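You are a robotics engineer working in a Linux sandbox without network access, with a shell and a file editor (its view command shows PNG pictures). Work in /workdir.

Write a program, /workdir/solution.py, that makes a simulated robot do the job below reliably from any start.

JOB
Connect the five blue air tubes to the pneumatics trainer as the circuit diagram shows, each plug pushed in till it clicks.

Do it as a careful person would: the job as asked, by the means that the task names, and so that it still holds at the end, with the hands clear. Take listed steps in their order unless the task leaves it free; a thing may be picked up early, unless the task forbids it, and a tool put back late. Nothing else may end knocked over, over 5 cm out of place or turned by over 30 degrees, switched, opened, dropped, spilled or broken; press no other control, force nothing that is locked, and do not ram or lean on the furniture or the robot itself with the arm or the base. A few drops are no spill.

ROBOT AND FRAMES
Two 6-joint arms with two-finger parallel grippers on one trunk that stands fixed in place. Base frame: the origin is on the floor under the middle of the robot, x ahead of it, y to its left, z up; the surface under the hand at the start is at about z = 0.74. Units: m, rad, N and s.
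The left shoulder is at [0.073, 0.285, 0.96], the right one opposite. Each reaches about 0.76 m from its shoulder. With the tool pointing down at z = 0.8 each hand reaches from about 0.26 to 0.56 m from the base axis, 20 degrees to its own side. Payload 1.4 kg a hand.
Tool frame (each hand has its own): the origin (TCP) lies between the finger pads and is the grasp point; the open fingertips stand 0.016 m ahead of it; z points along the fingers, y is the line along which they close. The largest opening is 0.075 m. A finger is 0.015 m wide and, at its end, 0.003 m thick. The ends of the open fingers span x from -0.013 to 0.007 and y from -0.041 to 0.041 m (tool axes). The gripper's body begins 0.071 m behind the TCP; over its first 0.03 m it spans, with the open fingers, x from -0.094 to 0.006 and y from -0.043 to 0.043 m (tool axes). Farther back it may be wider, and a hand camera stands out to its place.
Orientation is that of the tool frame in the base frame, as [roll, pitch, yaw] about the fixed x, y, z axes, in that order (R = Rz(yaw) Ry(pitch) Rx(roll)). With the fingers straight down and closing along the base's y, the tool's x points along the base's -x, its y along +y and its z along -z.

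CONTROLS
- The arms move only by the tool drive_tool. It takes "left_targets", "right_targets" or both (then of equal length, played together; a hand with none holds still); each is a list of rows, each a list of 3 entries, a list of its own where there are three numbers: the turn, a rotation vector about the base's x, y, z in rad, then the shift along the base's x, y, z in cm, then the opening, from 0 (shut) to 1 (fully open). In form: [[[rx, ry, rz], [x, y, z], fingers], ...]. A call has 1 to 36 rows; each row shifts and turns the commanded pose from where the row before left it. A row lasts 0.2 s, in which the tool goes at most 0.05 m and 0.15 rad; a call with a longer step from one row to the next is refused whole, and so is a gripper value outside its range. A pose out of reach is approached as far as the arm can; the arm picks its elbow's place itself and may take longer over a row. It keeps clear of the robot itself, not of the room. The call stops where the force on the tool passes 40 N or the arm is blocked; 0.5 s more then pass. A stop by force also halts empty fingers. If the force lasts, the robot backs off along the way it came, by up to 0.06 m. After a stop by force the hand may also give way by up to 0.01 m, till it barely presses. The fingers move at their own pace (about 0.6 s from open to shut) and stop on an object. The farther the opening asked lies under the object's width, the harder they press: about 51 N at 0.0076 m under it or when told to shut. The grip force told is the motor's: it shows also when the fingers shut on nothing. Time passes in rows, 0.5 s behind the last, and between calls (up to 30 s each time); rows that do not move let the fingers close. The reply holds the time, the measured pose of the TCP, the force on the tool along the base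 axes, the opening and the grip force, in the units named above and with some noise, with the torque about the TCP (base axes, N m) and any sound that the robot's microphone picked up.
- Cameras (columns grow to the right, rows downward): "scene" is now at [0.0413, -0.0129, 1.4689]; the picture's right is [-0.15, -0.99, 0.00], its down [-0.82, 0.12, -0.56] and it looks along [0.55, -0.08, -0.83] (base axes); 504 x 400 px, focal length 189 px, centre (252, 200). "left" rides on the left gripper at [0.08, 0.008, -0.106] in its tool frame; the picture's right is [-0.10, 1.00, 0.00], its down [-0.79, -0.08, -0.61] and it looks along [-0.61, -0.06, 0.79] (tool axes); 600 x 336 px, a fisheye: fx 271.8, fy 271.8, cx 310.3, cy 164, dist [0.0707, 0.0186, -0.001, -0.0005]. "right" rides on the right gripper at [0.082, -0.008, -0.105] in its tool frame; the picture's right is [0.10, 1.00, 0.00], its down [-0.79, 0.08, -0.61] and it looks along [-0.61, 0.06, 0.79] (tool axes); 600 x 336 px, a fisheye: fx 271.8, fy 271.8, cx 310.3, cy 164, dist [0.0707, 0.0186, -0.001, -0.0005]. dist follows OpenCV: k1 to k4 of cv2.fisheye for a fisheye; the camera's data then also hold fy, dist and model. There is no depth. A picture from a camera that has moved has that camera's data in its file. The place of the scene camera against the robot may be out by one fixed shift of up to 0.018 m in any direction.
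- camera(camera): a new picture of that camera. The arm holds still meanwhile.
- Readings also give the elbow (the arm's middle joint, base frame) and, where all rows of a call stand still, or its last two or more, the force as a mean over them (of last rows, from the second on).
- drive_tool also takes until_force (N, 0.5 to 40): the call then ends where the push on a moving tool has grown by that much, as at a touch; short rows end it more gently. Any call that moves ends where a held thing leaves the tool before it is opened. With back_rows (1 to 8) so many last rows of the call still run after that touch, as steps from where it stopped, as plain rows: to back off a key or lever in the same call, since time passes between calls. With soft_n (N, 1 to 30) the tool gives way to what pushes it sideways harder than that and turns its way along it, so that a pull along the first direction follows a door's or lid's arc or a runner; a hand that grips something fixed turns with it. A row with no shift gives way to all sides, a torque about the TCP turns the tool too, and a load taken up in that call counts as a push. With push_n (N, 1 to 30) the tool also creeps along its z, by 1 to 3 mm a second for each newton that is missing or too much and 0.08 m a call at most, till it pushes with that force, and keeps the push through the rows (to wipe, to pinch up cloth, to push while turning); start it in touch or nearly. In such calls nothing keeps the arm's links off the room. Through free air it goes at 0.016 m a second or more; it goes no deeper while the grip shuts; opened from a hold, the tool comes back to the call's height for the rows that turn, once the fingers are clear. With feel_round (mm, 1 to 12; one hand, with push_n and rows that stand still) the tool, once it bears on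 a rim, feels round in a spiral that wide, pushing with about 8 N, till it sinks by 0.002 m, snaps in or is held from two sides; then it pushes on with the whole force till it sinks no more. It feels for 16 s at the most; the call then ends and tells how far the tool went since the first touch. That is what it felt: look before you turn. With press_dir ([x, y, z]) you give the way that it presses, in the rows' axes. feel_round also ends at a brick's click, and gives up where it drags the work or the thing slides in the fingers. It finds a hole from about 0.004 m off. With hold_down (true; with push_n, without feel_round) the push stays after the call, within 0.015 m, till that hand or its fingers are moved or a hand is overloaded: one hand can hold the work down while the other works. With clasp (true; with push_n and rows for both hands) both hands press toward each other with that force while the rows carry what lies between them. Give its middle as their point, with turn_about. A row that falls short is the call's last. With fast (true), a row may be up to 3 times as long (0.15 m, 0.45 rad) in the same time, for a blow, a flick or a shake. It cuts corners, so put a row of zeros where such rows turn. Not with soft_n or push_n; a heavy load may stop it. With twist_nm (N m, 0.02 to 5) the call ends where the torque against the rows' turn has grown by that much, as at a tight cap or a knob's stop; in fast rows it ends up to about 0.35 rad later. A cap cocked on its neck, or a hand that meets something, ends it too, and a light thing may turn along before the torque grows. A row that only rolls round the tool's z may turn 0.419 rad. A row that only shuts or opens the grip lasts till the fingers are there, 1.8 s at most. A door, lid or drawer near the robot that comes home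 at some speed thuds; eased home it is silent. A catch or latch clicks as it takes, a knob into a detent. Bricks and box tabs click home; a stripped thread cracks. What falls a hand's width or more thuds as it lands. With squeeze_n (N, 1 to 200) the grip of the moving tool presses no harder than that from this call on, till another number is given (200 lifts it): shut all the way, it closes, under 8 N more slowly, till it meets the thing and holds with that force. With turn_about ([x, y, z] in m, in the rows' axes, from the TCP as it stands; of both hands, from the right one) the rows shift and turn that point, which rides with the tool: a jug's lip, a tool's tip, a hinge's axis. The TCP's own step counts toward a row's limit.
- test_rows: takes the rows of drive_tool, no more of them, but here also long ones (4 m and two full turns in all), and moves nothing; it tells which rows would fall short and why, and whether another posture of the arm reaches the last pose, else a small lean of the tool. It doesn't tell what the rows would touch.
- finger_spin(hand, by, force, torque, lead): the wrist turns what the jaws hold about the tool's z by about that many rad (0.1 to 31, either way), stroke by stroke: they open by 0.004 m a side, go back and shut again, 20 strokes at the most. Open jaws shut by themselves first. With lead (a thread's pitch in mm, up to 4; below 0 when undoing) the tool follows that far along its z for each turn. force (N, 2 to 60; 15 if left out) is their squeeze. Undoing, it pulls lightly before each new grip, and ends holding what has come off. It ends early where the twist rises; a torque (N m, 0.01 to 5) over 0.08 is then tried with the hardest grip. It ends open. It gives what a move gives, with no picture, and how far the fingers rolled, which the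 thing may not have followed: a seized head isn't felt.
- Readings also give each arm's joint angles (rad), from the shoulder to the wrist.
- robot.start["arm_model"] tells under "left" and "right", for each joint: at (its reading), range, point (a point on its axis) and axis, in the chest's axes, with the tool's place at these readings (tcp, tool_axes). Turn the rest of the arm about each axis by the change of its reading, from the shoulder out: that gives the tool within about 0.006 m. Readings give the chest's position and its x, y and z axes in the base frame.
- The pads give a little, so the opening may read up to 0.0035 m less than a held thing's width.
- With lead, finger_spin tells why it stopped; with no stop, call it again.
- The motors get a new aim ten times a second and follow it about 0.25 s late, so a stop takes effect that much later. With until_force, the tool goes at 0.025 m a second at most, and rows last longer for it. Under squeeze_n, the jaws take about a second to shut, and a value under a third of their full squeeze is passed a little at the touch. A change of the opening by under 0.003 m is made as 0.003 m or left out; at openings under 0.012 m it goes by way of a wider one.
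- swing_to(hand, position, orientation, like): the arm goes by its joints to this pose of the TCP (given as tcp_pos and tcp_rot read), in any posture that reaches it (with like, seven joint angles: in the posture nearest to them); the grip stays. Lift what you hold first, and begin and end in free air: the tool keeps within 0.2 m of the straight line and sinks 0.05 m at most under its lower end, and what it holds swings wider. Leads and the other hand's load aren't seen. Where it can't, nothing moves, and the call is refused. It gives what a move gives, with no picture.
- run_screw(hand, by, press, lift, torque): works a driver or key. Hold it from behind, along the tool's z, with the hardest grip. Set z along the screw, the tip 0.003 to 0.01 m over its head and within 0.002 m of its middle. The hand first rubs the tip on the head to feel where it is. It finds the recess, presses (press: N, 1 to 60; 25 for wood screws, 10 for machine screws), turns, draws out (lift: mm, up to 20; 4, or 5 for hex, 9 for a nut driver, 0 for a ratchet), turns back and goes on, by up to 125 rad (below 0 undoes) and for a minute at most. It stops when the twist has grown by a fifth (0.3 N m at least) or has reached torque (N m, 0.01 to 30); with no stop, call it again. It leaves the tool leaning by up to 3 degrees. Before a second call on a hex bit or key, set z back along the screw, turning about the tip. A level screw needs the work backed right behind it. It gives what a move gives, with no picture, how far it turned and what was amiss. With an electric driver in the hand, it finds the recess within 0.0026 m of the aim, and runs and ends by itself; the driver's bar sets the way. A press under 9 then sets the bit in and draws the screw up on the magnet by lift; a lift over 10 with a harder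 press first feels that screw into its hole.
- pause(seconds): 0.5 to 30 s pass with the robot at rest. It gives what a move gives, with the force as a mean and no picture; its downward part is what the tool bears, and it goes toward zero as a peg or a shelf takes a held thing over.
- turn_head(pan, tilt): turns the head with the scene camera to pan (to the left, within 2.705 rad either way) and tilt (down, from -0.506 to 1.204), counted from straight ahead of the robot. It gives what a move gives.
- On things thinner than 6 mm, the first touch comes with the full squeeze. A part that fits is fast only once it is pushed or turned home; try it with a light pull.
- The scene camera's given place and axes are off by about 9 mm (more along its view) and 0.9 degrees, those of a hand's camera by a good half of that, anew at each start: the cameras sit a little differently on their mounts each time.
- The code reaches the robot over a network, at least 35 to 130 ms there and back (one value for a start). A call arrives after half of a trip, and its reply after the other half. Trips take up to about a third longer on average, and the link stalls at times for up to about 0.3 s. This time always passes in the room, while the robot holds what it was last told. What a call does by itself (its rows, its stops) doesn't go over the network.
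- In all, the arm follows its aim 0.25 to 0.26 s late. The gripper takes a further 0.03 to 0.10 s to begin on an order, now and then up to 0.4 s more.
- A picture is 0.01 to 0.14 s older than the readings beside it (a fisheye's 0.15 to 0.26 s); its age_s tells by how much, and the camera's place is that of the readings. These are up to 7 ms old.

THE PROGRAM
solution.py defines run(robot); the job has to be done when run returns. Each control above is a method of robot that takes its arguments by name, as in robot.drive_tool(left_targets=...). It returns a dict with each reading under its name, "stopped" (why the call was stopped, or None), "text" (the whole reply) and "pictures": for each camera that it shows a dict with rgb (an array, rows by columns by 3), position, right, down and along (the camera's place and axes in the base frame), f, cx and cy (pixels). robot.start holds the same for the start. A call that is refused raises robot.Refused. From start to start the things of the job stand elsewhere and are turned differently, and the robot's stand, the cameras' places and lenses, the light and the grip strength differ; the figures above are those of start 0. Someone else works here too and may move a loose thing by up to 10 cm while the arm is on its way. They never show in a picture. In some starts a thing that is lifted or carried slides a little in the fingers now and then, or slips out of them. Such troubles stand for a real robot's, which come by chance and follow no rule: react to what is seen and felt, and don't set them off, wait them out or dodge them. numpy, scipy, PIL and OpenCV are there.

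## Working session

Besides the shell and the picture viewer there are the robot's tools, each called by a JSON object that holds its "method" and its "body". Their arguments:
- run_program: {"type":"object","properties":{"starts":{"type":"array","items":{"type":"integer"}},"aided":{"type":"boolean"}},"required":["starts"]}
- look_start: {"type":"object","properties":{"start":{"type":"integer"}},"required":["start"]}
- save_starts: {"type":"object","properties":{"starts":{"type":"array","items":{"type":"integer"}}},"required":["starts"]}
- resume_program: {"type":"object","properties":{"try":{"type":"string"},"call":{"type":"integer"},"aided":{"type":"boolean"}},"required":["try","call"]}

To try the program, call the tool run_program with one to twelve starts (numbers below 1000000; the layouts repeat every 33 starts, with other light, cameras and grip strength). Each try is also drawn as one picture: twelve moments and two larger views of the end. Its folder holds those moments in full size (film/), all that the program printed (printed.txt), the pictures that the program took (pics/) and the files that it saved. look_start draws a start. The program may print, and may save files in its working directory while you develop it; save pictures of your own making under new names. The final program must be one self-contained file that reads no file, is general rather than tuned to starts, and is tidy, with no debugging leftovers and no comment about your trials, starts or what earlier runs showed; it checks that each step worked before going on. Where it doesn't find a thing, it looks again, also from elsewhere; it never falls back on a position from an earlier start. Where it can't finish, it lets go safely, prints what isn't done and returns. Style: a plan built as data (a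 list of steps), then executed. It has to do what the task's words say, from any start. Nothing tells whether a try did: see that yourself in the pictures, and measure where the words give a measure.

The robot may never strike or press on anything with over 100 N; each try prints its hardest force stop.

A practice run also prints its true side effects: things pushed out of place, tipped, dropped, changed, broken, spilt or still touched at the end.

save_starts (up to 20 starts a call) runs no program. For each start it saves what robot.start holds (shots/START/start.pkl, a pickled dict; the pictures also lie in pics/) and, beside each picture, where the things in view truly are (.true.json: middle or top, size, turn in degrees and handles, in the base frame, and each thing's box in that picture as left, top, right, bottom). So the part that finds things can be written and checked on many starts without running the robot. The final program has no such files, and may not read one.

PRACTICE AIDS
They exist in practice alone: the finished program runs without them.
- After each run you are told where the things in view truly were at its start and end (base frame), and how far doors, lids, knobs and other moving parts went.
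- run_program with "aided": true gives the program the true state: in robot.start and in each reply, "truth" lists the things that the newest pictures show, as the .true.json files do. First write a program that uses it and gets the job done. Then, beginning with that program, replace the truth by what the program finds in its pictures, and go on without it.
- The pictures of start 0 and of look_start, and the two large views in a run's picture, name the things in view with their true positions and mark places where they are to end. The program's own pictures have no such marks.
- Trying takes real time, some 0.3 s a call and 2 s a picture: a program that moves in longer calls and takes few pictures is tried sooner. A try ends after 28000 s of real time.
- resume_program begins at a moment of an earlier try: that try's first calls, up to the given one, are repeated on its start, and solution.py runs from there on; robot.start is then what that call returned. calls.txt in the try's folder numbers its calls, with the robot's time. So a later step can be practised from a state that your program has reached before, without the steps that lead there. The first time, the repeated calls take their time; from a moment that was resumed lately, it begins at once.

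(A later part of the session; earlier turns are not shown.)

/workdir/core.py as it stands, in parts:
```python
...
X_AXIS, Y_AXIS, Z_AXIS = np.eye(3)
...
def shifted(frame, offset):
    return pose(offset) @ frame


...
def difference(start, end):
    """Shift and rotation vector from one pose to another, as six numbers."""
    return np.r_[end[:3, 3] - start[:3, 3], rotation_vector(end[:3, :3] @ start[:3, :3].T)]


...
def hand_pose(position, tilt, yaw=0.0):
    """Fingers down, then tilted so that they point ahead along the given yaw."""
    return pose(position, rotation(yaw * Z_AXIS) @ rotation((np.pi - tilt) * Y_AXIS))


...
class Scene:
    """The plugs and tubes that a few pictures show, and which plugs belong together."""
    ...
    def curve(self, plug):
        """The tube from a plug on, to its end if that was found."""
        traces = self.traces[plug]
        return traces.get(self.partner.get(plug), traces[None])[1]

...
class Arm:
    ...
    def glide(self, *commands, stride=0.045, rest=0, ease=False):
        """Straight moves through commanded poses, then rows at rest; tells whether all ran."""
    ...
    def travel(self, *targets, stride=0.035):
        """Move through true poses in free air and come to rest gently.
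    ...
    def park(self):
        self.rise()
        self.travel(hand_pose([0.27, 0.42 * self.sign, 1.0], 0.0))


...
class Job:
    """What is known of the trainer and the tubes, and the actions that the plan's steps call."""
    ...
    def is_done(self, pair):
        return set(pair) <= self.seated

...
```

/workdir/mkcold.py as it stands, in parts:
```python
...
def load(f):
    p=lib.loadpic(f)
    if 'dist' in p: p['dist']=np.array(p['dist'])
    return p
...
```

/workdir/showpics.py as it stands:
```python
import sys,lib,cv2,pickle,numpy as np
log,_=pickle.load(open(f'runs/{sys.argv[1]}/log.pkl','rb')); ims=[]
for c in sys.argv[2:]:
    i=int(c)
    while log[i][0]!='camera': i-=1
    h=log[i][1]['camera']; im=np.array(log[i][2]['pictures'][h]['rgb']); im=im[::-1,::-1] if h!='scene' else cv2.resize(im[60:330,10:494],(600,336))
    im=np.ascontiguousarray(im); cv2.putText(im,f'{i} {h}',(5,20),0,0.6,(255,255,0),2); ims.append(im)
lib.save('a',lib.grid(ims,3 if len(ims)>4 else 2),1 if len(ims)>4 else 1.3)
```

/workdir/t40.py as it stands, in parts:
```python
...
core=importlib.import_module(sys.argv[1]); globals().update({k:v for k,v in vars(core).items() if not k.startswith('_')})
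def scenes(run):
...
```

```bash
cd /workdir; for s in 1336 1347 1348 1417 1344; do echo == $s; grep -E "GRASP|TROUBLE|stopped|resync|NOT FOUND|WRONG|no grasp" runs/061_start$s/notes.txt | grep -A1 -E "\(5, |TROUBLE|stopped|resync|NOT|WRONG|no grasp" | cut -c1-150; done; echo == 1339;  grep -E "GRASP|TROUBLE|stopped|NOT FOUND|WRONG|no grasp" runs/061_start1339/notes.txt | sed 's/array//; s/  */ /g' | cut -c1-130
```

```text
== 1336
239 GRASP [2, 6] left None [-0.212 -0.237  0.005] 0.2428 0.0 0.0 0.03 0.1062 (5, array([ 0.02, -0.03,  0.  ,  0.  ,  0.  ,  0.  ]))
267 GRASP [2, 6] left 6 [-0.067 -0.325  0.006] 0.0864 0.45 -0.01 0.03 1.5976 None
302 GRASP [6, 2] left None [-0.143 -0.272  0.005] -2.5721 0.0 0.0 0.03 -1.019 (5, array([-0.01, -0.06,  0.  ,  0.  ,  0.  ,  0.07]))
328 PARTNER NOT FOUND [0.441 0.124 0.746]
328 no grasp
336 GRASP [6, 2] left None [-0.161 -0.282  0.005] -2.7339 0.0 0.0 0.03 -0.7617 (5, array([-0.01, -0.06,  0.01,  0.  ,  0.  ,  0.02]))
364 GRASP [6, 2] left 2 [-0.033 -0.274  0.006] 0.1225 0.45 -0.01 0.024 0.12 None
== 1347
384 no grasp
392 no grasp
400 no grasp
408 no grasp
417 GRASP [7, 9] left None [-0.203 -0.163  0.005] 0.0336 0.0 -0.0 0.03 7.583 (2, array([0.01, 0.04, 0.  , 0.  , 0.  , 0.  ]))
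--
480 GRASP [7, 9] left None [-0.14  -0.474  0.005] -0.1693 0.35 0.0 0.03 -0.7749 (5, array([-0.01,  0.  ,  0.  , -0.  , -0.  , -0.29]))
513 GRASP [7, 9] right 9 [-0.05  -0.529  0.007] -0.467 0.45 -0.01 0.03 0.0 None
== 1348
108 stopped left stopped in row 9 (left hand): the arm was blocked; the commanded pose is now the measured one
120 GRASP [3, 4] left 4 [-0.08  -0.183  0.005] 0.0002 0.45 -0.01 0.03 1.0483 None
--
233 GRASP [6, 2] left None [-0.153 -0.277  0.005] -2.7063 0.0 0.0 0.03 -0.9445 (5, array([-0.02, -0.06,  0.01, -0.  ,  0.  ,  0.11]))
259 GRASP [6, 2] left None [-0.177 -0.289  0.005] -2.5582 0.0 0.0 0.03 -0.6464 (5, array([-0.02, -0.07,  0.01,  0.  ,  0.  ,  0.16]))
285 GRASP [6, 2] left 2 [-0.04  -0.265  0.006] 0.24 0.6 -0.01 0.019 0.4946 None
== 1417
123 GRASP [3, 4] left None [-0.18  -0.117  0.005] -2.4591 0.0 0.0 0.03 0.3266 (5, array([-0.01,  0.03,  0.03,  0.  ,  0.  ,  0.  ]))
152 GRASP [3, 4] left 4 [-0.038 -0.146  0.007] 0.1782 0.45 -0.01 0.03 1.789 None
--
271 GRASP [6, 2] left None [-0.164 -0.263  0.005] -1.8713 0.0 0.0 0.03 -1.4241 (5, array([ 0.01,  0.  ,  0.03,  0.  , -0.  ,  0.17]))
306 GRASP [6, 2] left 2 [-0.117 -0.214  0.008] 0.7824 0.45 -0.01 0.03 0.0 None
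--
528 stopped right stopped in row 9 (right hand): the arm was blocked; the commanded pose is now the measured one
== 1344
338 GRASP [5, 8] right None [-0.127 -0.334  0.039] 0.4988 0.0 0.0 0.03 -0.298 (5, array([-0.06,  0.04,  0.  , -0.  ,  0.  , -1.45]))
371 GRASP [5, 8] left None [-0.127 -0.344  0.009] 0.3741 0.35 0.0 0.03 -1.0112 (5, array([-0.03,  0.01,  0.  ,  0.  ,  0.  , -0.98]))
407 GRASP [5, 8] right None [-0.147 -0.348  0.006] 0.069 0.0 -0.0 0.03 1.3352 (2, array([-0.01, -0.03,  0.  ,  0.  ,  0.  , -0.55]))
--
472 GRASP [7, 9] left None [-0.187 -0.421  0.005] -0.3496 0.35 0.0 0.03 -0.9044 (5, array([0.01, 0.03, 0.02, 0.  , 0.  , 0.  ]))
487 stopped left None
487 TROUBLE the fingers have lost their hold
490 stopped left None
491 stopped left None
492 stopped left None
493 stopped left None
494 stopped left None
495 stopped left None
496 stopped left None
497 stopped left None
674 GRASP [7, 9] right 9 [-0.155 -0.521  0.007] -0.1365 0.45 -0.01 0.03 1.7295 None
711 GRASP [9, 7] right None [-0.154 -0.492  0.005] 0.9139 0.35 0.0 0.03 -1.2065 (5, array([-0.02, -0.05,  0.05,  0.  ,  0.  ,  0.13]))
739 GRASP [9, 7] right None [-0.168 -0.517  0.005] 0.9415 0.0 -0.0 0.03 1.7765 (2, array([ 0.05, -0.03,  0.  , -0.  ,  0.  , -0.64]))
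== 1339
45 GRASP [0, 1] left 0 [-0.152 -0.076 0.006] 0.5359 0.45 -0.01 0.03 0.6476 None
71 stopped left stopped in row 9 (left hand): the arm was blocked; the commanded pose is now the measured one
82 GRASP [0, 1] left 1 [-0.107 -0.152 0.005] -0.846 0.45 -0.01 0.03 0.0 None
122 GRASP [3, 4] left 3 [-0.076 -0.219 0.004] -0.3913 0.45 -0.01 0.03 0.1464 None
162 GRASP [3, 4] right 4 [-0.163 -0.336 0.007] -1.1323 0.45 -0.014 0.03 1.9248 None
203 GRASP [2, 6] right 6 [-0.027 -0.347 0.006] 0.1098 0.45 -0.01 0.03 1.5325 None
249 PARTNER NOT FOUND [ 0.422 -0.02 0.746]
249 no grasp
257 GRASP [6, 2] left None [-0.156 -0.279 0.005] -2.6236 0.0 0.0 0.03 -0.9458 (5, ([-0.01, -0.06, 0. , 0. , 0. , 0.04]))
289 GRASP [6, 2] left None [-0.169 -0.285 0.005] -2.5905 0.0 0.0 0.03 -0.675 (5, ([ 0.01, -0.02, 0. , 0. , 0. , -0.3 ]))
324 GRASP [6, 2] right 2 [-0.026 -0.278 0.004] 0.1009 0.6 -0.01 0.03 0.15 None
366 GRASP [5, 8] right 8 [-0.134 -0.384 0.005] 0.9519 0.45 -0.01 0.03 0.3473 None
417 PARTNER NOT FOUND [ 0.154 -0.185 0.669]
417 no grasp
425 PARTNER NOT FOUND [ 0.154 -0.185 0.669]
425 GRASP [8, 5] right None [-0.272 -0.454 0.009] 2.3391 0.0 0.0 0.03 -1.4 (3, ([ 0.14, 0.11, 0.01, 0. , 0. , -1.54]))
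426 stopped right None
427 stopped right None
428 stopped right None
429 stopped right None
430 stopped right None
430 TROUBLE the right hand does not get where it should
441 PARTNER NOT FOUND [ 0.154 -0.185 0.669]
441 GRASP [8, 5] right None [-0.261 -0.466 0.015] -0.6825 0.0 0.0 0.03 -0.55 (3, ([ 0.13, 0.1 , 0. , -0. , 0. , -0.8 ]))
470 PARTNER NOT FOUND [ 0.327 -0.053 0.746]
470 GRASP [8, 5] right None [-0.207 -0.374 0.015] 1.6792 0.0 0.0 0.03 -1.4 (3, ([ 0.08, 0.03, 0. , -0. , 0. , -0.88]))
496 PARTNER NOT FOUND [ 0.426 -0.043 0.746]
496 GRASP [8, 5] right None [-0.132 -0.333 0.009] 0.739 0.35 0.0 0.019 0.054 (3, ([ 0. , 0.01, 0.01, -0. , 0. , 0.06]))
527 PARTNER NOT FOUND [ 0.427 -0.048 0.746]
527 GRASP [8, 5] right None [-0.177 -0.422 0.005] 1.914 0.35 0.0 0.03 0.55 (3, ([ 0.05, -0.01, 0.01, -0. , -0. , -1.11]))
553 PARTNER NOT FOUND [ 0.471 -0.113 0.746]
553 GRASP [8, 5] right None [-0.173 -0.396 0.005] 1.2387 0.0 0.0 0.019 -0.149 (3, ([ 0.04, -0. , 0.01, -0. , 0. , -0.44]))
579 PARTNER NOT FOUND [ 0.473 -0.102 0.746]
579 GRASP [8, 5] right None [-0.167 -0.442 0.005] 2.1274 0.0 0.0 0.03 0.9 (3, ([ 0.04, -0.01, 0.01, 0. , -0. , -1.33]))
606 GRASP [8, 5] right 5 [-0.017 -0.3 0.006] 0.4703 0.6 -0.014 0.03 4.31 None
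619 TROUBLE the tube is caught
631 PARTNER NOT FOUND [ 0.465 -0.097 0.747]
631 GRASP [8, 5] right None [-0.151 -0.37 0.005] 0.7587 0.0 0.0 0.03 -1.35 (3, ([ 0.02, 0.01, 0.01, 0. , -0. , 0.04]))
656 GRASP [8, 5] right None [-0.12 -0.347 0.005] 0.4203 0.35 0.0 0.03 -0.4506 (5, ([-0.06, -0.08, 0.05, -0. , -0. , 0.08]))
667 stopped right None
667 TROUBLE the fingers have lost their hold
670 stopped right None
671 stopped right None
680 GRASP [8, 5] right None [-0.143 -0.357 0.005] 0.7723 0.0 0.0 0.03 -1.2967 (5, ([-0.02, -0.03, 0.04, 0. , 0. , 0.12]))
706 GRASP [8, 5] right 5 [-0.122 -0.318 0.03 ] 0.8691 0.45 -0.01 0.03 0.0 None
748 GRASP [7, 9] right None [-0.179 -0.406 0.005] -0.2322 0.35 -0.0 0.024 73.3 (3, ([ 0.19, 0. , 0.02, -0. , -0. , 1.2 ]))
780 stopped right stopped in row 2 (right hand): the force on the tool passed its limit at 40 N (the readings are from after the s
780 TROUBLE the fingers have lost their hold
791 GRASP [7, 9] right None [-0.055 -0.461 0.03 ] 0.13 0.0 -0.0 0.019 16.3442 (2, ([-0.02, -0.03, 0. , 0. , 0. , 1.2 ]))
799 TROUBLE the fingers did not close on the tube
811 GRASP [7, 9] right None [-0.051 -0.449 0.006] -0.0083 0.35 -0.0 0.019 5.6011 (2, ([-0.07, 0.03, 0. , 0. , -0. , -1.2 ]))
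839 GRASP [7, 9] right None [-0.041 -0.514 0.032] 0.2327 0.35 -0.0 0.03 1.841 (2, ([-0. , -0.1, 0. , 0. , 0. , 1.2]))
863 GRASP [7, 9] right None [-0.049 -0.381 0.006] 2.3676 0.0 -0.01 0.019 5.6424 (2, ([-0.06, -0.04, 0. , 0. , 0. , -1.2 ]))
874 stopped right stopped in row 1 (right hand): the held thing left the tool; the commanded pose is now the measured one
874 TROUBLE the fingers have lost their hold
886 GRASP [7, 9] right None [-0.045 -0.377 0.007] 2.3611 0.0 -0.01 0.019 10.5165 (2, ([-0.07, -0.04, 0. , 0. , 0. , -1.2 ]))
898 TROUBLE the fingers did not close on the tube
910 GRASP [7, 9] right None [-0.001 -0.499 0.043] -0.471 0.0 -0.0 0.019 19.0006 (2, ([-0.07, -0.11, 0. , 0. , 0. , -1.2 ]))
915 TROUBLE something is in the hand's way
926 GRASP [7, 9] right None [-0.046 -0.377 0.007] 2.3627 0.0 -0.01 0.019 10.6143 (2, ([-0.07, -0.04, 0. , 0. , 0. , -1.2 ]))
958 GRASP [7, 9] right None [-0.048 -0.378 0.007] 2.3716 0.0 -0.01 0.019 7.015 (2, ([-0.12, -0. , 0. , 0. , -0. , -1.2 ]))
963 TROUBLE something is in the hand's way
975 GRASP [7, 9] right None [-0.048 -0.378 0.006] 2.3665 0.0 -0.01 0.019 6.7457 (2, ([-0.12, -0.04, 0. , -0. , -0. , -1.2 ]))
999 GRASP [7, 9] right None [-0.06 -0.44 0.01] 0.3761 0.35 -0.0 0.03 4.7368 (2, ([ 0. , 0. , 0. , 0. , 0. , -1.2]))
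1023 no grasp
1031 no grasp
1039 no grasp
1047 no grasp
1056 GRASP [7, 9] right None [-0.116 -0.444 0.005] -0.375 0.35 -0.0 0.019 5.9914 (2, ([-0.01, 0.01, 0. , 0. , 0. , -1.2 ]))
1215 GRASP [2, 6] left None [-0.085 -0.271 0.005] -0.3697 0.35 -0.0 0.019 6.0593 (2, ([-0.1 , 0.03, 0. , 0. , -0. , -0.83]))
1238 GRASP [2, 6] right 6 [-0.144 -0.3 0.004] -1.1413 0.45 -0.01 0.03 0.7 None
1284 no grasp
1292 no grasp
1300 no grasp
1308 no grasp
1317 GRASP [7, 9] right None [-0.063 -0.458 0.005] -0.054 0.35 -0.0 0.019 12.2228 (2, ([-0.01, -0.01, 0. , 0. , -0. , -1.2 ]))
1326 no grasp
1334 GRASP [7, 9] right None [-0.049 -0.448 0.011] 0.3694 0.35 -0.0 0.019 6.0136 (2, ([-0.02, -0.01, 0. , -0. , 0. , -1.2 ]))
1347 TROUBLE the tube is caught
1359 no grasp
1367 GRASP [7, 9] right None [-0.048 -0.455 0.005] 0.1978 0.35 -0.0 0.019 9.8253 (2, ([-0.01, -0.03, 0. , -0. , -0. , -1.2 ]))
1405 GRASP [7, 9] right 7 [-0.128 -0.398 0.006] 2.125 0.3 -0.01 0.03 2.9219 None
1449 PARTNER NOT FOUND [ 0.557 -0.396 0.747]
1449 no grasp
1457 PARTNER NOT FOUND [ 0.557 -0.396 0.747]
1457 GRASP [7, 9] right None [-0.016 -0.459 0.014] 0.8767 0.35 0.0 0.019 11.5992 (3, ([-0.11, 0.04, 0. , 0. , 0. , -1.6 ]))
1462 TROUBLE something is in the hand's way
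1474 PARTNER NOT FOUND [ 0.557 -0.396 0.747]
1474 GRASP [7, 9] right None [-0.009 -0.449 0.01 ] 0.9157 0.35 0.0 0.024 20.8667 (3, ([-0.12, 0.03, 0.01, -0. , -0. , -1.6 ]))
1479 TROUBLE something is in the hand's way
1490 PARTNER NOT FOUND [ 0.557 -0.396 0.747]
1490 GRASP [7, 9] right None [-0.016 -0.459 0.013] 0.8774 0.35 0.0 0.019 11.3744 (3, ([-0.11, 0.04, 0. , 0. , 0. , -1.6 ]))
1495 TROUBLE something is in the hand's way
1507 PARTNER NOT FOUND [ 0.557 -0.396 0.747]
1507 GRASP [7, 9] right None [-0.016 -0.459 0.014] 0.8768 0.35 0.0 0.019 11.5992 (3, ([-0.11, 0.04, 0. , -0. , -0. , -1.6 ]))
1512 TROUBLE something is in the hand's way
1524 PARTNER NOT FOUND [ 0.557 -0.396 0.747]
1524 GRASP [7, 9] right None [-0.011 -0.452 0.011] 0.9357 0.35 0.0 0.019 18.4564 (3, ([-0.12, 0.03, 0.01, 0. , -0. , -1.6 ]))
1558 PARTNER NOT FOUND [ 0.58 -0.368 0.749]
1558 GRASP [7, 9] right None [-0.027 -0.461 0.032] 0.5557 0.35 0.0 0.024 1.12 (3, ([-0.1 , 0.04, -0.01, 0. , 0. , -1.36]))
1587 PARTNER NOT FOUND [ 0.605 -0.33 0.749]
1587 GRASP [7, 9] right None [-0.043 -0.466 0.032] 0.3357 0.35 0.0 0.03 1.0 (3, ([-0.09, 0.04, -0.01, 0. , -0. , -1.14]))
1614 PARTNER NOT FOUND [ 0.603 -0.318 0.748]
1614 GRASP [7, 9] right None [-0.025 -0.449 0.021] 0.8152 0.35 0.0 0.019 1.4398 (3, ([-0.1 , -0.01, -0. , 0. , 0. , -1.6 ]))
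1642 GRASP [7, 9] right 9 [-0.039 -0.685 0.005] -1.8043 0.3 -0.01 0.03 0.1679 None
1929 GRASP [5, 8] right 8 [-0.015 -0.435 0.006] -0.0765 0.45 -0.014 0.019 0.8975 None
1957 stopped right stopped in row 9 (right hand): the arm was blocked; the commanded pose is now the measured one
```

```bash
cd /workdir; export OMP_NUM_THREADS=1; python3 showpics.py 061_start1339 43 201 364 415 468 494 525 551 604 746 789 809
```

```text
(no output)
```

View /workdir/v/a.png

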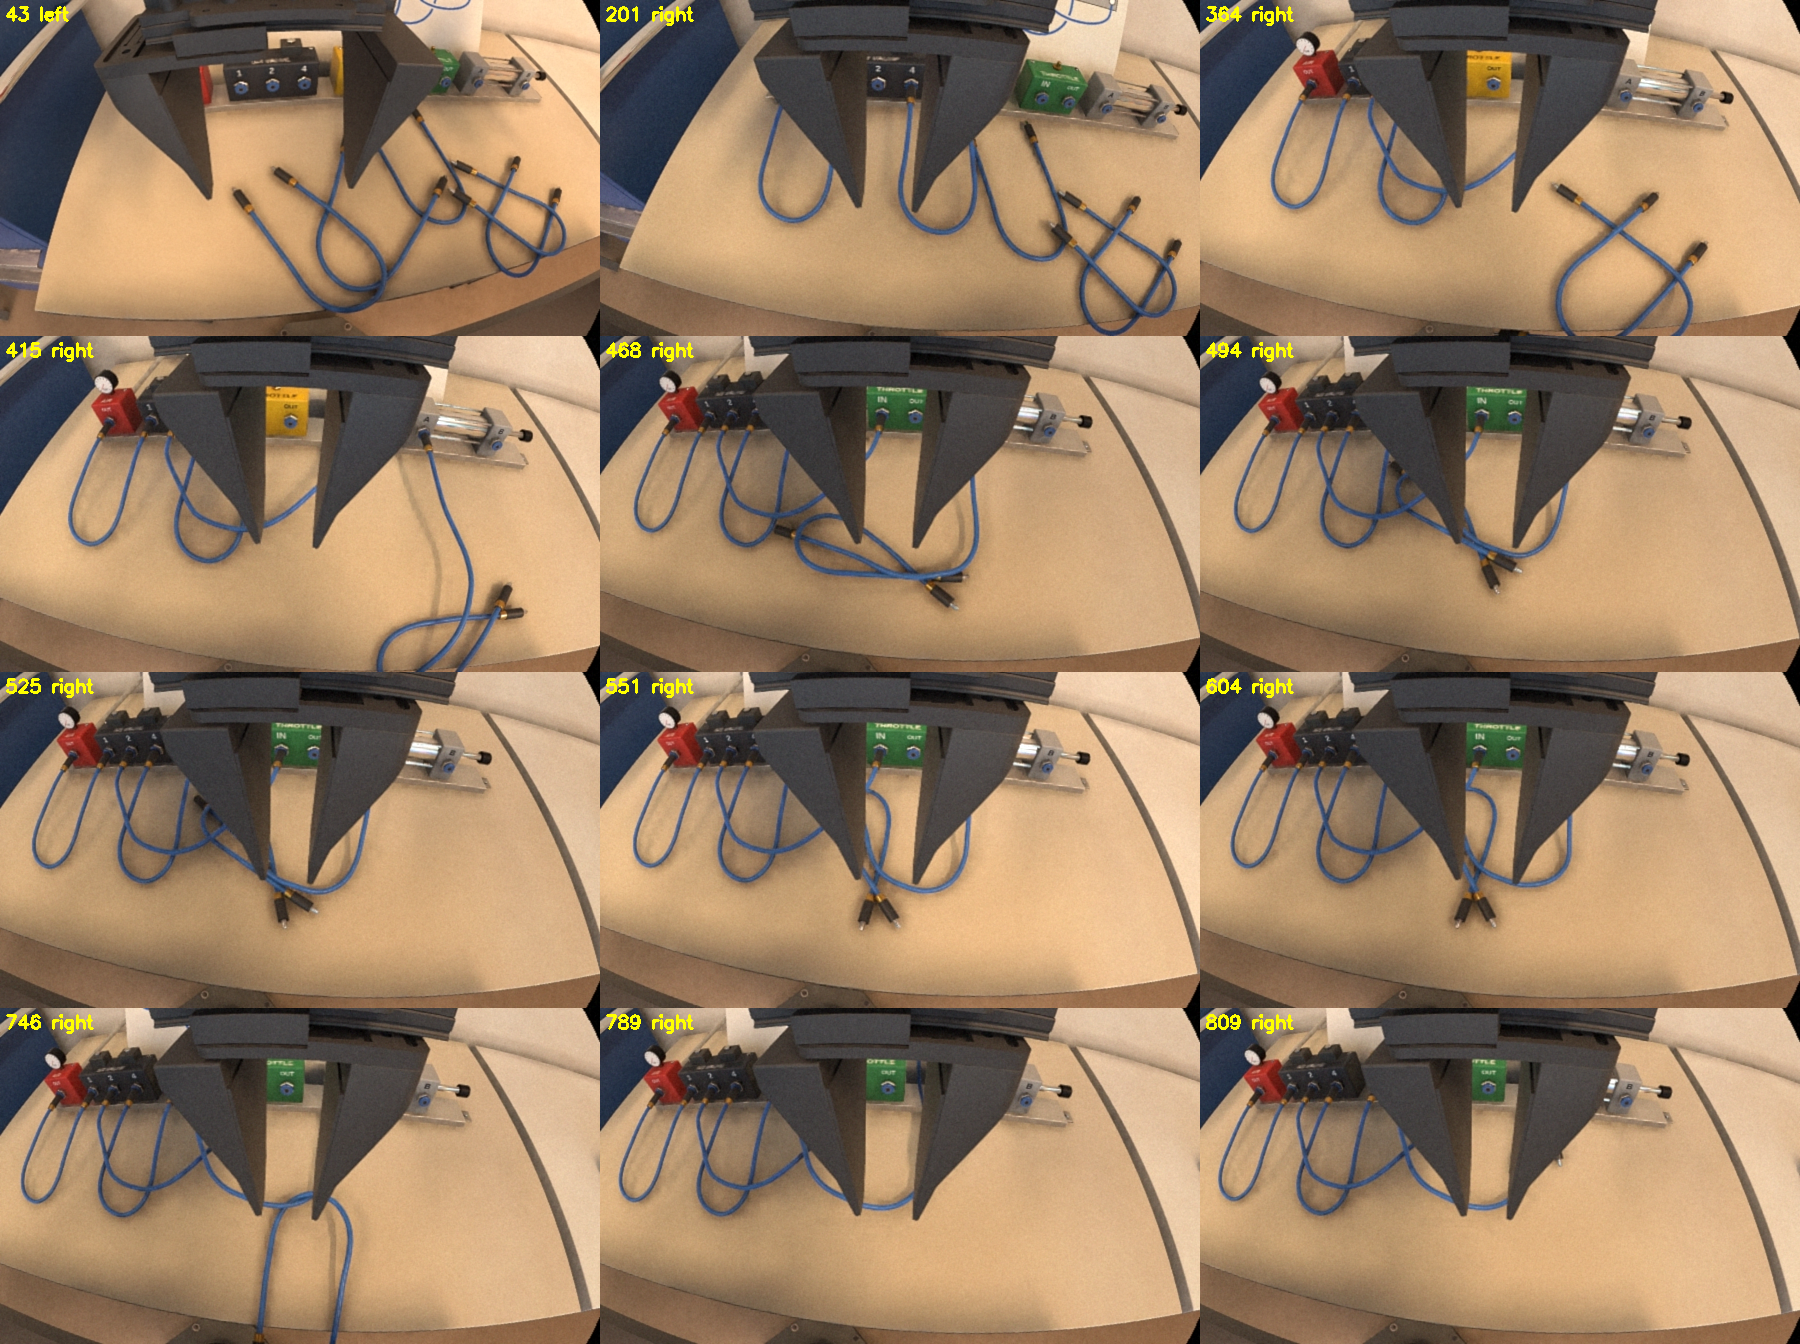

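```bash
cd /workdir; export OMP_NUM_THREADS=1 OPENBLAS_NUM_THREADS=1; python3 - <<'E'
import pickle,numpy as np
for run,rng in (('061_start1344',range(485,502)),('061_start1339',[425,426,427,430,431,432,666,667,668,669,670,671,672,778,779,780,781])):
    log,_=pickle.load(open(f'runs/{run}/log.pkl','rb'))
    for i in rng:
        n,kw,r=log[i]
        if n!='drive_tool': continue
        s='left' if 'left_targets' in kw else 'right'; rows=kw[s+'_targets']
        t=[l for l in r['text'].split('\n') if 'reach' in l or 'stopped' in l]
        print(run[-4:],i,s[0],len(rows),np.round(np.sum([x[1] for x in rows],0),1),np.round(r[s+'_tcp_pos'],3),np.round(r[s+'_joint angles'],2),(t[0][:170] if t else ''))
    del log
E
cat > t72.py <<'E'
"""height differences at crossings of loose tubes"""
import sys,re,pickle,numpy as np,core
from core import *
runs=sys.argv[1:]; sys.argv[1:]=['core']
import t40
core.debug=lambda *a:None; core.debug_partner=lambda *a:None
for run in runs:
    for call,job,shots,T in t40.scenes(run):
        if len(job.seated)%2 or len(job.seated)>6: continue
        sc=Scene(shots,job.calibration,job.seated,[p for p in job.circuit if job.is_done(p)]); out=[]
        for a,b in itertools.combinations(sc.loose,2):
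            if sc.partner.get(a) is b: continue
            A,B=sc.curve(a)[:32],sc.curve(b)[:32]; d=A[:,None]-B; m=np.hypot(d[...,0],d[...,1])<0.005
            if m.any():
                ij=np.argwhere(m); out.append('%d/%d n%d %.0f'%(*ij.mean(0),len(ij),d[m][:,2].mean()*1e3))
        if out: print(run[-4:],call,out,flush=True)
E
(python3 t72.py 061_start1339 061_start1344 056_start1322  056_start1327 > /tmp/o1 2>&1 &  python3 t72.py 061_start1347 061_start1417 056_start1339 056_start1345 > /tmp/o2 2>&1; wait); cat /tmp/o1 /tmp/o2
```

```text
1344 485 l 2 [-2.3 -0.3 -0. ] [ 0.335 -0.12   0.76 ] [1.02 0.99 0.   1.25 0.63 1.81 0.63] 
1344 486 l 2 [-2.3 -0.3 -0. ] [ 0.312 -0.124  0.76 ] [1.06 0.96 0.   1.31 0.62 1.82 0.68] 
1344 487 l 2 [-2.3 -0.3 -0. ] [ 0.3   -0.126  0.76 ] [1.09 0.94 0.   1.33 0.61 1.83 0.7 ] left hand out of reach, approached as far as the arm can: row 2 (row 2: the arm would meet the robot's body; short by 0.01 m and 0.0 rad)
1344 488 l 2 [0. 0. 0.] [ 0.3   -0.126  0.76 ] [1.09 0.94 0.   1.33 0.61 1.83 0.7 ] 
1344 489 l 2 [0. 0. 0.] [ 0.3   -0.121  0.76 ] [1.08 0.93 0.   1.35 0.6  1.83 0.7 ] 
1344 490 l 3 [-1.7  1.   4.7] [ 0.3   -0.121  0.76 ] [1.08 0.93 0.   1.35 0.6  1.83 0.7 ] left hand out of reach, approached as far as the arm can: row 1 (row 1: the arm would meet the robot's body; short by 0.017 m and 0.0 rad)
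1344 491 l 4 [ 0.  0. 10.] [ 0.298 -0.121  0.76 ] [1.08 0.93 0.   1.35 0.61 1.82 0.7 ] left hand out of reach, approached as far as the arm can: row 1 (row 1: the arm would meet the robot's body; short by 0.018 m and 0.0 rad)
1344 492 l 4 [ 0.  0. 10.] [ 0.298 -0.121  0.76 ] [1.08 0.93 0.   1.35 0.61 1.82 0.7 ] left hand out of reach, approached as far as the arm can: row 1 (row 1: the arm would meet the robot's body; short by 0.025 m and 0.0 rad)
1344 493 l 20 [-3.  53.8 23.8] [ 0.298 -0.121  0.76 ] [1.09 0.93 0.   1.35 0.61 1.82 0.7 ] left hand out of reach, approached as far as the arm can: row 1 (row 1: the arm would meet the robot's body; short by 0.034 m and 0.035 rad)
1344 494 l 20 [-3.  53.9 23.8] [ 0.295 -0.115  0.765] [1.08 0.9  0.   1.4  0.6  1.82 0.7 ] left hand out of reach, approached as far as the arm can: row 1 (row 1: the arm would meet the robot's body; short by 0.026 m and 0.017 rad)
1344 495 l 20 [-2.7 53.2 23.3] [ 0.295 -0.114  0.765] [1.08 0.9  0.   1.4  0.6  1.82 0.7 ] left hand out of reach, approached as far as the arm can: row 1 (row 1: the arm would meet the robot's body; short by 0.034 m and 0.035 rad)
1344 496 l 20 [-2.7 53.2 23.3] [ 0.295 -0.114  0.765] [1.08 0.9  0.   1.4  0.6  1.82 0.7 ] left hand out of reach, approached as far as the arm can: row 1 (row 1: the arm would meet the robot's body; short by 0.034 m and 0.035 rad)
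1344 497 l 20 [-2.7 53.2 23.3] [ 0.295 -0.114  0.765] [1.08 0.9  0.   1.4  0.6  1.82 0.7 ] left hand out of reach, approached as far as the arm can: row 1 (row 1: the arm would meet the robot's body; short by 0.036 m and 0.035 rad)
1344 498 l 4 [0.  0.  9.5] [ 0.294 -0.115  0.858] [1.08 0.77 0.   1.24 0.9  1.82 0.7 ] 
1344 499 l 17 [12.2 44.9  4.8] [0.415 0.332 0.911] [-0.08  0.48  0.    1.49  1.14  1.58 -0.09] 
1344 501 l 7 [-11.   2.   1.] [0.307 0.352 0.919] [-0.17  0.23  0.    1.84  1.19  1.59 -0.17] 
1339 426 r 22 [-15.1  -4.6 -11.4] [ 0.22  -0.247  0.825] [ 0.56 -0.25  0.    2.7   0.72  1.55 -1.83] right hand out of reach, approached as far as the arm can: row 19 (row 19: the arm would meet the robot's body; short by 0.014 m and 0.0 rad)
1339 427 r 4 [-0.3 -0.3 -2.8] [ 0.22  -0.247  0.824] [ 0.56 -0.25  0.    2.7   0.72  1.55 -1.83] right hand out of reach, approached as far as the arm can: row 1 (row 1: the arm would meet the robot's body; short by 0.018 m and 0.0 rad)
1339 430 r 4 [-0.3 -0.3 -2.8] [ 0.22  -0.247  0.824] [ 0.56 -0.25  0.    2.7   0.72  1.55 -1.83] right hand out of reach, approached as far as the arm can: row 1 (row 1: the arm would meet the robot's body; short by 0.017 m and 0.0 rad)
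1339 431 r 2 [0. 0. 0.] [ 0.22  -0.247  0.824] [ 0.56 -0.25  0.    2.7   0.72  1.55 -1.83] 
1339 432 r 2 [0. 0. 0.] [ 0.219 -0.247  0.824] [ 0.56 -0.25  0.    2.7   0.72  1.55 -1.83] 
1339 666 r 2 [-2.3 -2.  -0. ] [ 0.304 -0.203  0.756] [ 0.38  0.29  0.    2.55 -0.03  1.54 -0.1 ] 
1339 667 r 2 [-2.3 -2.  -0. ] [ 0.288 -0.217  0.756] [ 0.35  0.23  0.    2.63 -0.05  1.54 -0.13] right hand out of reach, approached as far as the arm can: row 2 (row 2: the arm would meet the robot's body; short by 0.009 m and 0.0 rad)
1339 668 r 2 [0. 0. 0.] [ 0.288 -0.217  0.756] [ 0.35  0.23  0.    2.63 -0.05  1.54 -0.13] 
1339 669 r 2 [0. 0. 0.] [ 0.287 -0.217  0.756] [ 0.35  0.23  0.    2.63 -0.05  1.54 -0.13] 
1339 670 r 3 [-1.5 -0.7  4.7] [ 0.287 -0.218  0.758] [ 0.35  0.22  0.    2.63 -0.04  1.54 -0.13] right hand out of reach, approached as far as the arm can: row 1 (row 1: the arm would meet the robot's body; short by 0.014 m and 0.0 rad)
1339 671 r 4 [ 0.  0. 10.] [ 0.287 -0.217  0.764] [ 0.35  0.19  0.    2.63 -0.01  1.54 -0.13] right hand out of reach, approached as far as the arm can: row 1 (row 1: the arm would meet the robot's body; short by 0.017 m and 0.0 rad)
1339 672 r 4 [0.  0.  9.3] [ 0.283 -0.219  0.858] [ 0.35 -0.14  0.    2.46  0.51  1.54 -0.13] 
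1339 778 r 2 [-0.   0.8 -3. ] [ 0.499 -0.222  0.873] [ 0.09  0.51  0.    1.64  0.63  1.13 -0.87] 
1339 779 r 2 [-0.   0.8 -3. ] [ 0.5   -0.215  0.842] [ 0.12  0.6   0.    1.62  0.61  1.2  -0.85] 
1339 780 r 2 [-0.   0.8 -3. ] [ 0.5   -0.211  0.83 ] [ 0.14  0.62  0.    1.62  0.6   1.22 -0.84] stopped in row 2 (right hand): the force on the tool passed its limit at 40 N (the readings are from after the stop); the commanded pose is now the measured one
1339 781 r 2 [0. 0. 0.] [ 0.5   -0.211  0.83 ] [ 0.14  0.62  0.    1.62  0.6   1.22 -0.84] 
1339 45 ['8/14 n3 5', '26/22 n4 3', '27/11 n16 3', '4/19 n2 6', '17/18 n3 -10']
1339 122 ['5/23 n4 5', '19/16 n3 3', '5/18 n2 8', '3/23 n3 1', '7/8 n2 4']
1339 203 ['4/23 n2 -2', '16/19 n3 -5', '8/7 n2 -4', '5/19 n1 11']
1339 366 ['23/4 n4 2', '8/6 n3 -6', '15/18 n26 3']
1344 45 ['21/12 n6 -6', '19/6 n2 2', '9/5 n2 5', '26/14 n2 6']
1344 140 ['7/20 n3 -1', '6/11 n4 -8', '22/13 n4 -10', '27/14 n3 12']
1344 217 ['24/31 n1 -3', '23/29 n3 -7']
1322 45 ['21/22 n32 -1', '8/25 n17 1']
1322 120 ['8/25 n12 0', '20/23 n22 1']
1327 45 ['19/1 n4 -5']
1347 45 ['23/9 n17 1', '22/24 n26 1']
1347 126 ['16/2 n2 5', '1/27 n5 -2']
1417 45 ['10/28 n2 7', '18/15 n22 -1', '29/29 n7 -1', '17/18 n50 0']
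1417 123 ['17/20 n2 -1', '16/18 n27 -0', '29/29 n9 0']
1417 152 ['19/17 n47 -1', '29/29 n9 1']
1417 225 ['19/17 n46 -3', '29/28 n7 2']
1417 346 ['7/5 n3 -5']
1339 45 ['14/7 n3 -7', '25/22 n3 5', '23/5 n2 -5', '16/19 n2 -20', '5/19 n1 8']
1339 122 ['5/23 n4 7', '17/19 n2 -4', '3/23 n3 -1', '5/18 n2 7', '7/8 n2 3']
1339 198 ['3/23 n3 2', '16/19 n3 -0', '8/7 n3 -4', '4/19 n2 5']
1339 321 ['9/6 n2 -6', '23/4 n2 5', '31/5 n1 -2', '14/18 n50 -0']
1345 45 ['27/5 n8 -3', '17/18 n3 -6']
1345 123 ['29/7 n8 -3', '30/30 n2 -4', '26/26 n8 -5']
1345 216 ['21/23 n6 -9']
1345 316 ['21/23 n6 -9']
```

```bash
cd /workdir; export OMP_NUM_THREADS=1; cp core.py solution.py; cat >> solution.py <<'E'

def run(robot):
    job=Job(robot); L,R=job.arms
    for a in job.arms: a.park()
    def test(arm,*targets):
        poses=[arm.command,*targets]; steps=[difference(a,b) for a,b in zip(poses,poses[1:])]
        r=robot.test_rows(**{arm.side+'_targets':[[s[3:].tolist(),(100*s[:3]).tolist(),1.0] for s in steps]})
        print({k:(v if k=='text' else type(v).__name__) for k,v in r.items() if 'left_' not in k and 'right_' not in k})
    test(L,hand_pose([0.4,0.0,0.9],0.35),hand_pose([0.35,-0.11,0.8],0.35,-0.3))
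    test(L,hand_pose([0.4,0.0,0.9],0.35),hand_pose([0.35,-0.11,0.8],0.35,-0.3),hand_pose([0.25,-0.13,0.8],0.35,-0.3))
    test(R,hand_pose([0.3,-0.25,0.9],0.0,2.3),hand_pose([0.2,-0.25,0.8],0.0,2.3))
    L.travel(hand_pose([0.4,0.0,0.9],0.35),hand_pose([0.35,-0.11,0.82],0.35,-0.3))
    print(L.glide(hand_pose([0.25,-0.13,0.82],0.35,-0.3),stride=0.017),L.read[:3,3])
    print(L.glide(shifted(L.read,0.02*X_AXIS)),L.read[:3,3])
    print(L.glide(shifted(L.read,0.1*Z_AXIS)),L.read[:3,3])
    L.park()
E
```

```text
(no output)
```

{"method": "run_program", "body": {"starts": [1344], "aided": true}}

```text
start 1344: the program ran to its end; ended at 19 s after 10 calls; force stops 0; side effects: none; picture: runs/062_start1344/film.png
truly, at the start (base frame, m): blue air tube middle [0.295, 0.232, 0.744]; tube plug middle [0.364, 0.323, 0.746], turned -59.0 degrees; tube plug middle [0.408, 0.251, 0.746], turned -59.0 degrees; blue air tube middle [0.393, 0.006, 0.745]; tube plug middle [0.473, 0.079, 0.746], turned -63.0 degrees; tube plug middle [0.511, 0.005, 0.746], turned -63.0 degrees; blue air tube middle [0.329, -0.019, 0.752]; tube plug middle [0.427, 0.041, 0.746], turned -82.0 degrees; tube plug middle [0.439, -0.042, 0.746], turned -82.0 degrees; blue air tube middle [0.282, 0.021, 0.743]; tube plug middle [0.394, -0.001, 0.746], turned -123.0 degrees; tube plug middle [0.349, -0.071, 0.746], turned -123.0 degrees; blue air tube middle [0.325, -0.151, 0.744]; tube plug middle [0.439, -0.15, 0.746], turned -111.0 degrees; tube plug middle [0.409, -0.229, 0.746], turned -111.0 degrees
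truly, at the end (base frame, m): blue air tube middle [0.295, 0.232, 0.744]; tube plug middle [0.364, 0.323, 0.746], turned -59.0 degrees; tube plug middle [0.408, 0.251, 0.746], turned -59.0 degrees; blue air tube middle [0.393, 0.006, 0.745]; tube plug middle [0.473, 0.079, 0.746], turned -63.0 degrees; tube plug middle [0.511, 0.005, 0.746], turned -63.0 degrees; blue air tube middle [0.329, -0.019, 0.752]; tube plug middle [0.427, 0.041, 0.746], turned -82.0 degrees; tube plug middle [0.439, -0.042, 0.746], turned -82.0 degrees; blue air tube middle [0.282, 0.021, 0.743]; tube plug middle [0.394, -0.001, 0.746], turned -123.0 degrees; tube plug middle [0.349, -0.071, 0.746], turned -123.0 degrees; blue air tube middle [0.325, -0.151, 0.744]; tube plug middle [0.439, -0.15, 0.746], turned -111.0 degrees; tube plug middle [0.409, -0.229, 0.746], turned -111.0 degrees
{'stopped': 'NoneType', 'text': 'every row is in reach', 'every row is in reach': 'str', 'truth': 'list', 'pictures': 'dict'}
{'stopped': 'NoneType', 'text': 'every row is in reach', 'every row is in reach': 'str', 'truth': 'list', 'pictures': 'dict'}
{'stopped': 'NoneType', 'text': "right hand would fall short: row 2 (row 2: the arm would meet the robot's body; short by 0.043 m and 0.0 rad; no clear posture reaches the last pose from here)", 'right hand would fall short': 'str', 'truth': 'list', 'pictures': 'dict'}
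True [ 0.2488 -0.1292  0.817 ]
True [ 0.2681 -0.1286  0.8202]
True [ 0.2663 -0.1253  0.9154]
```

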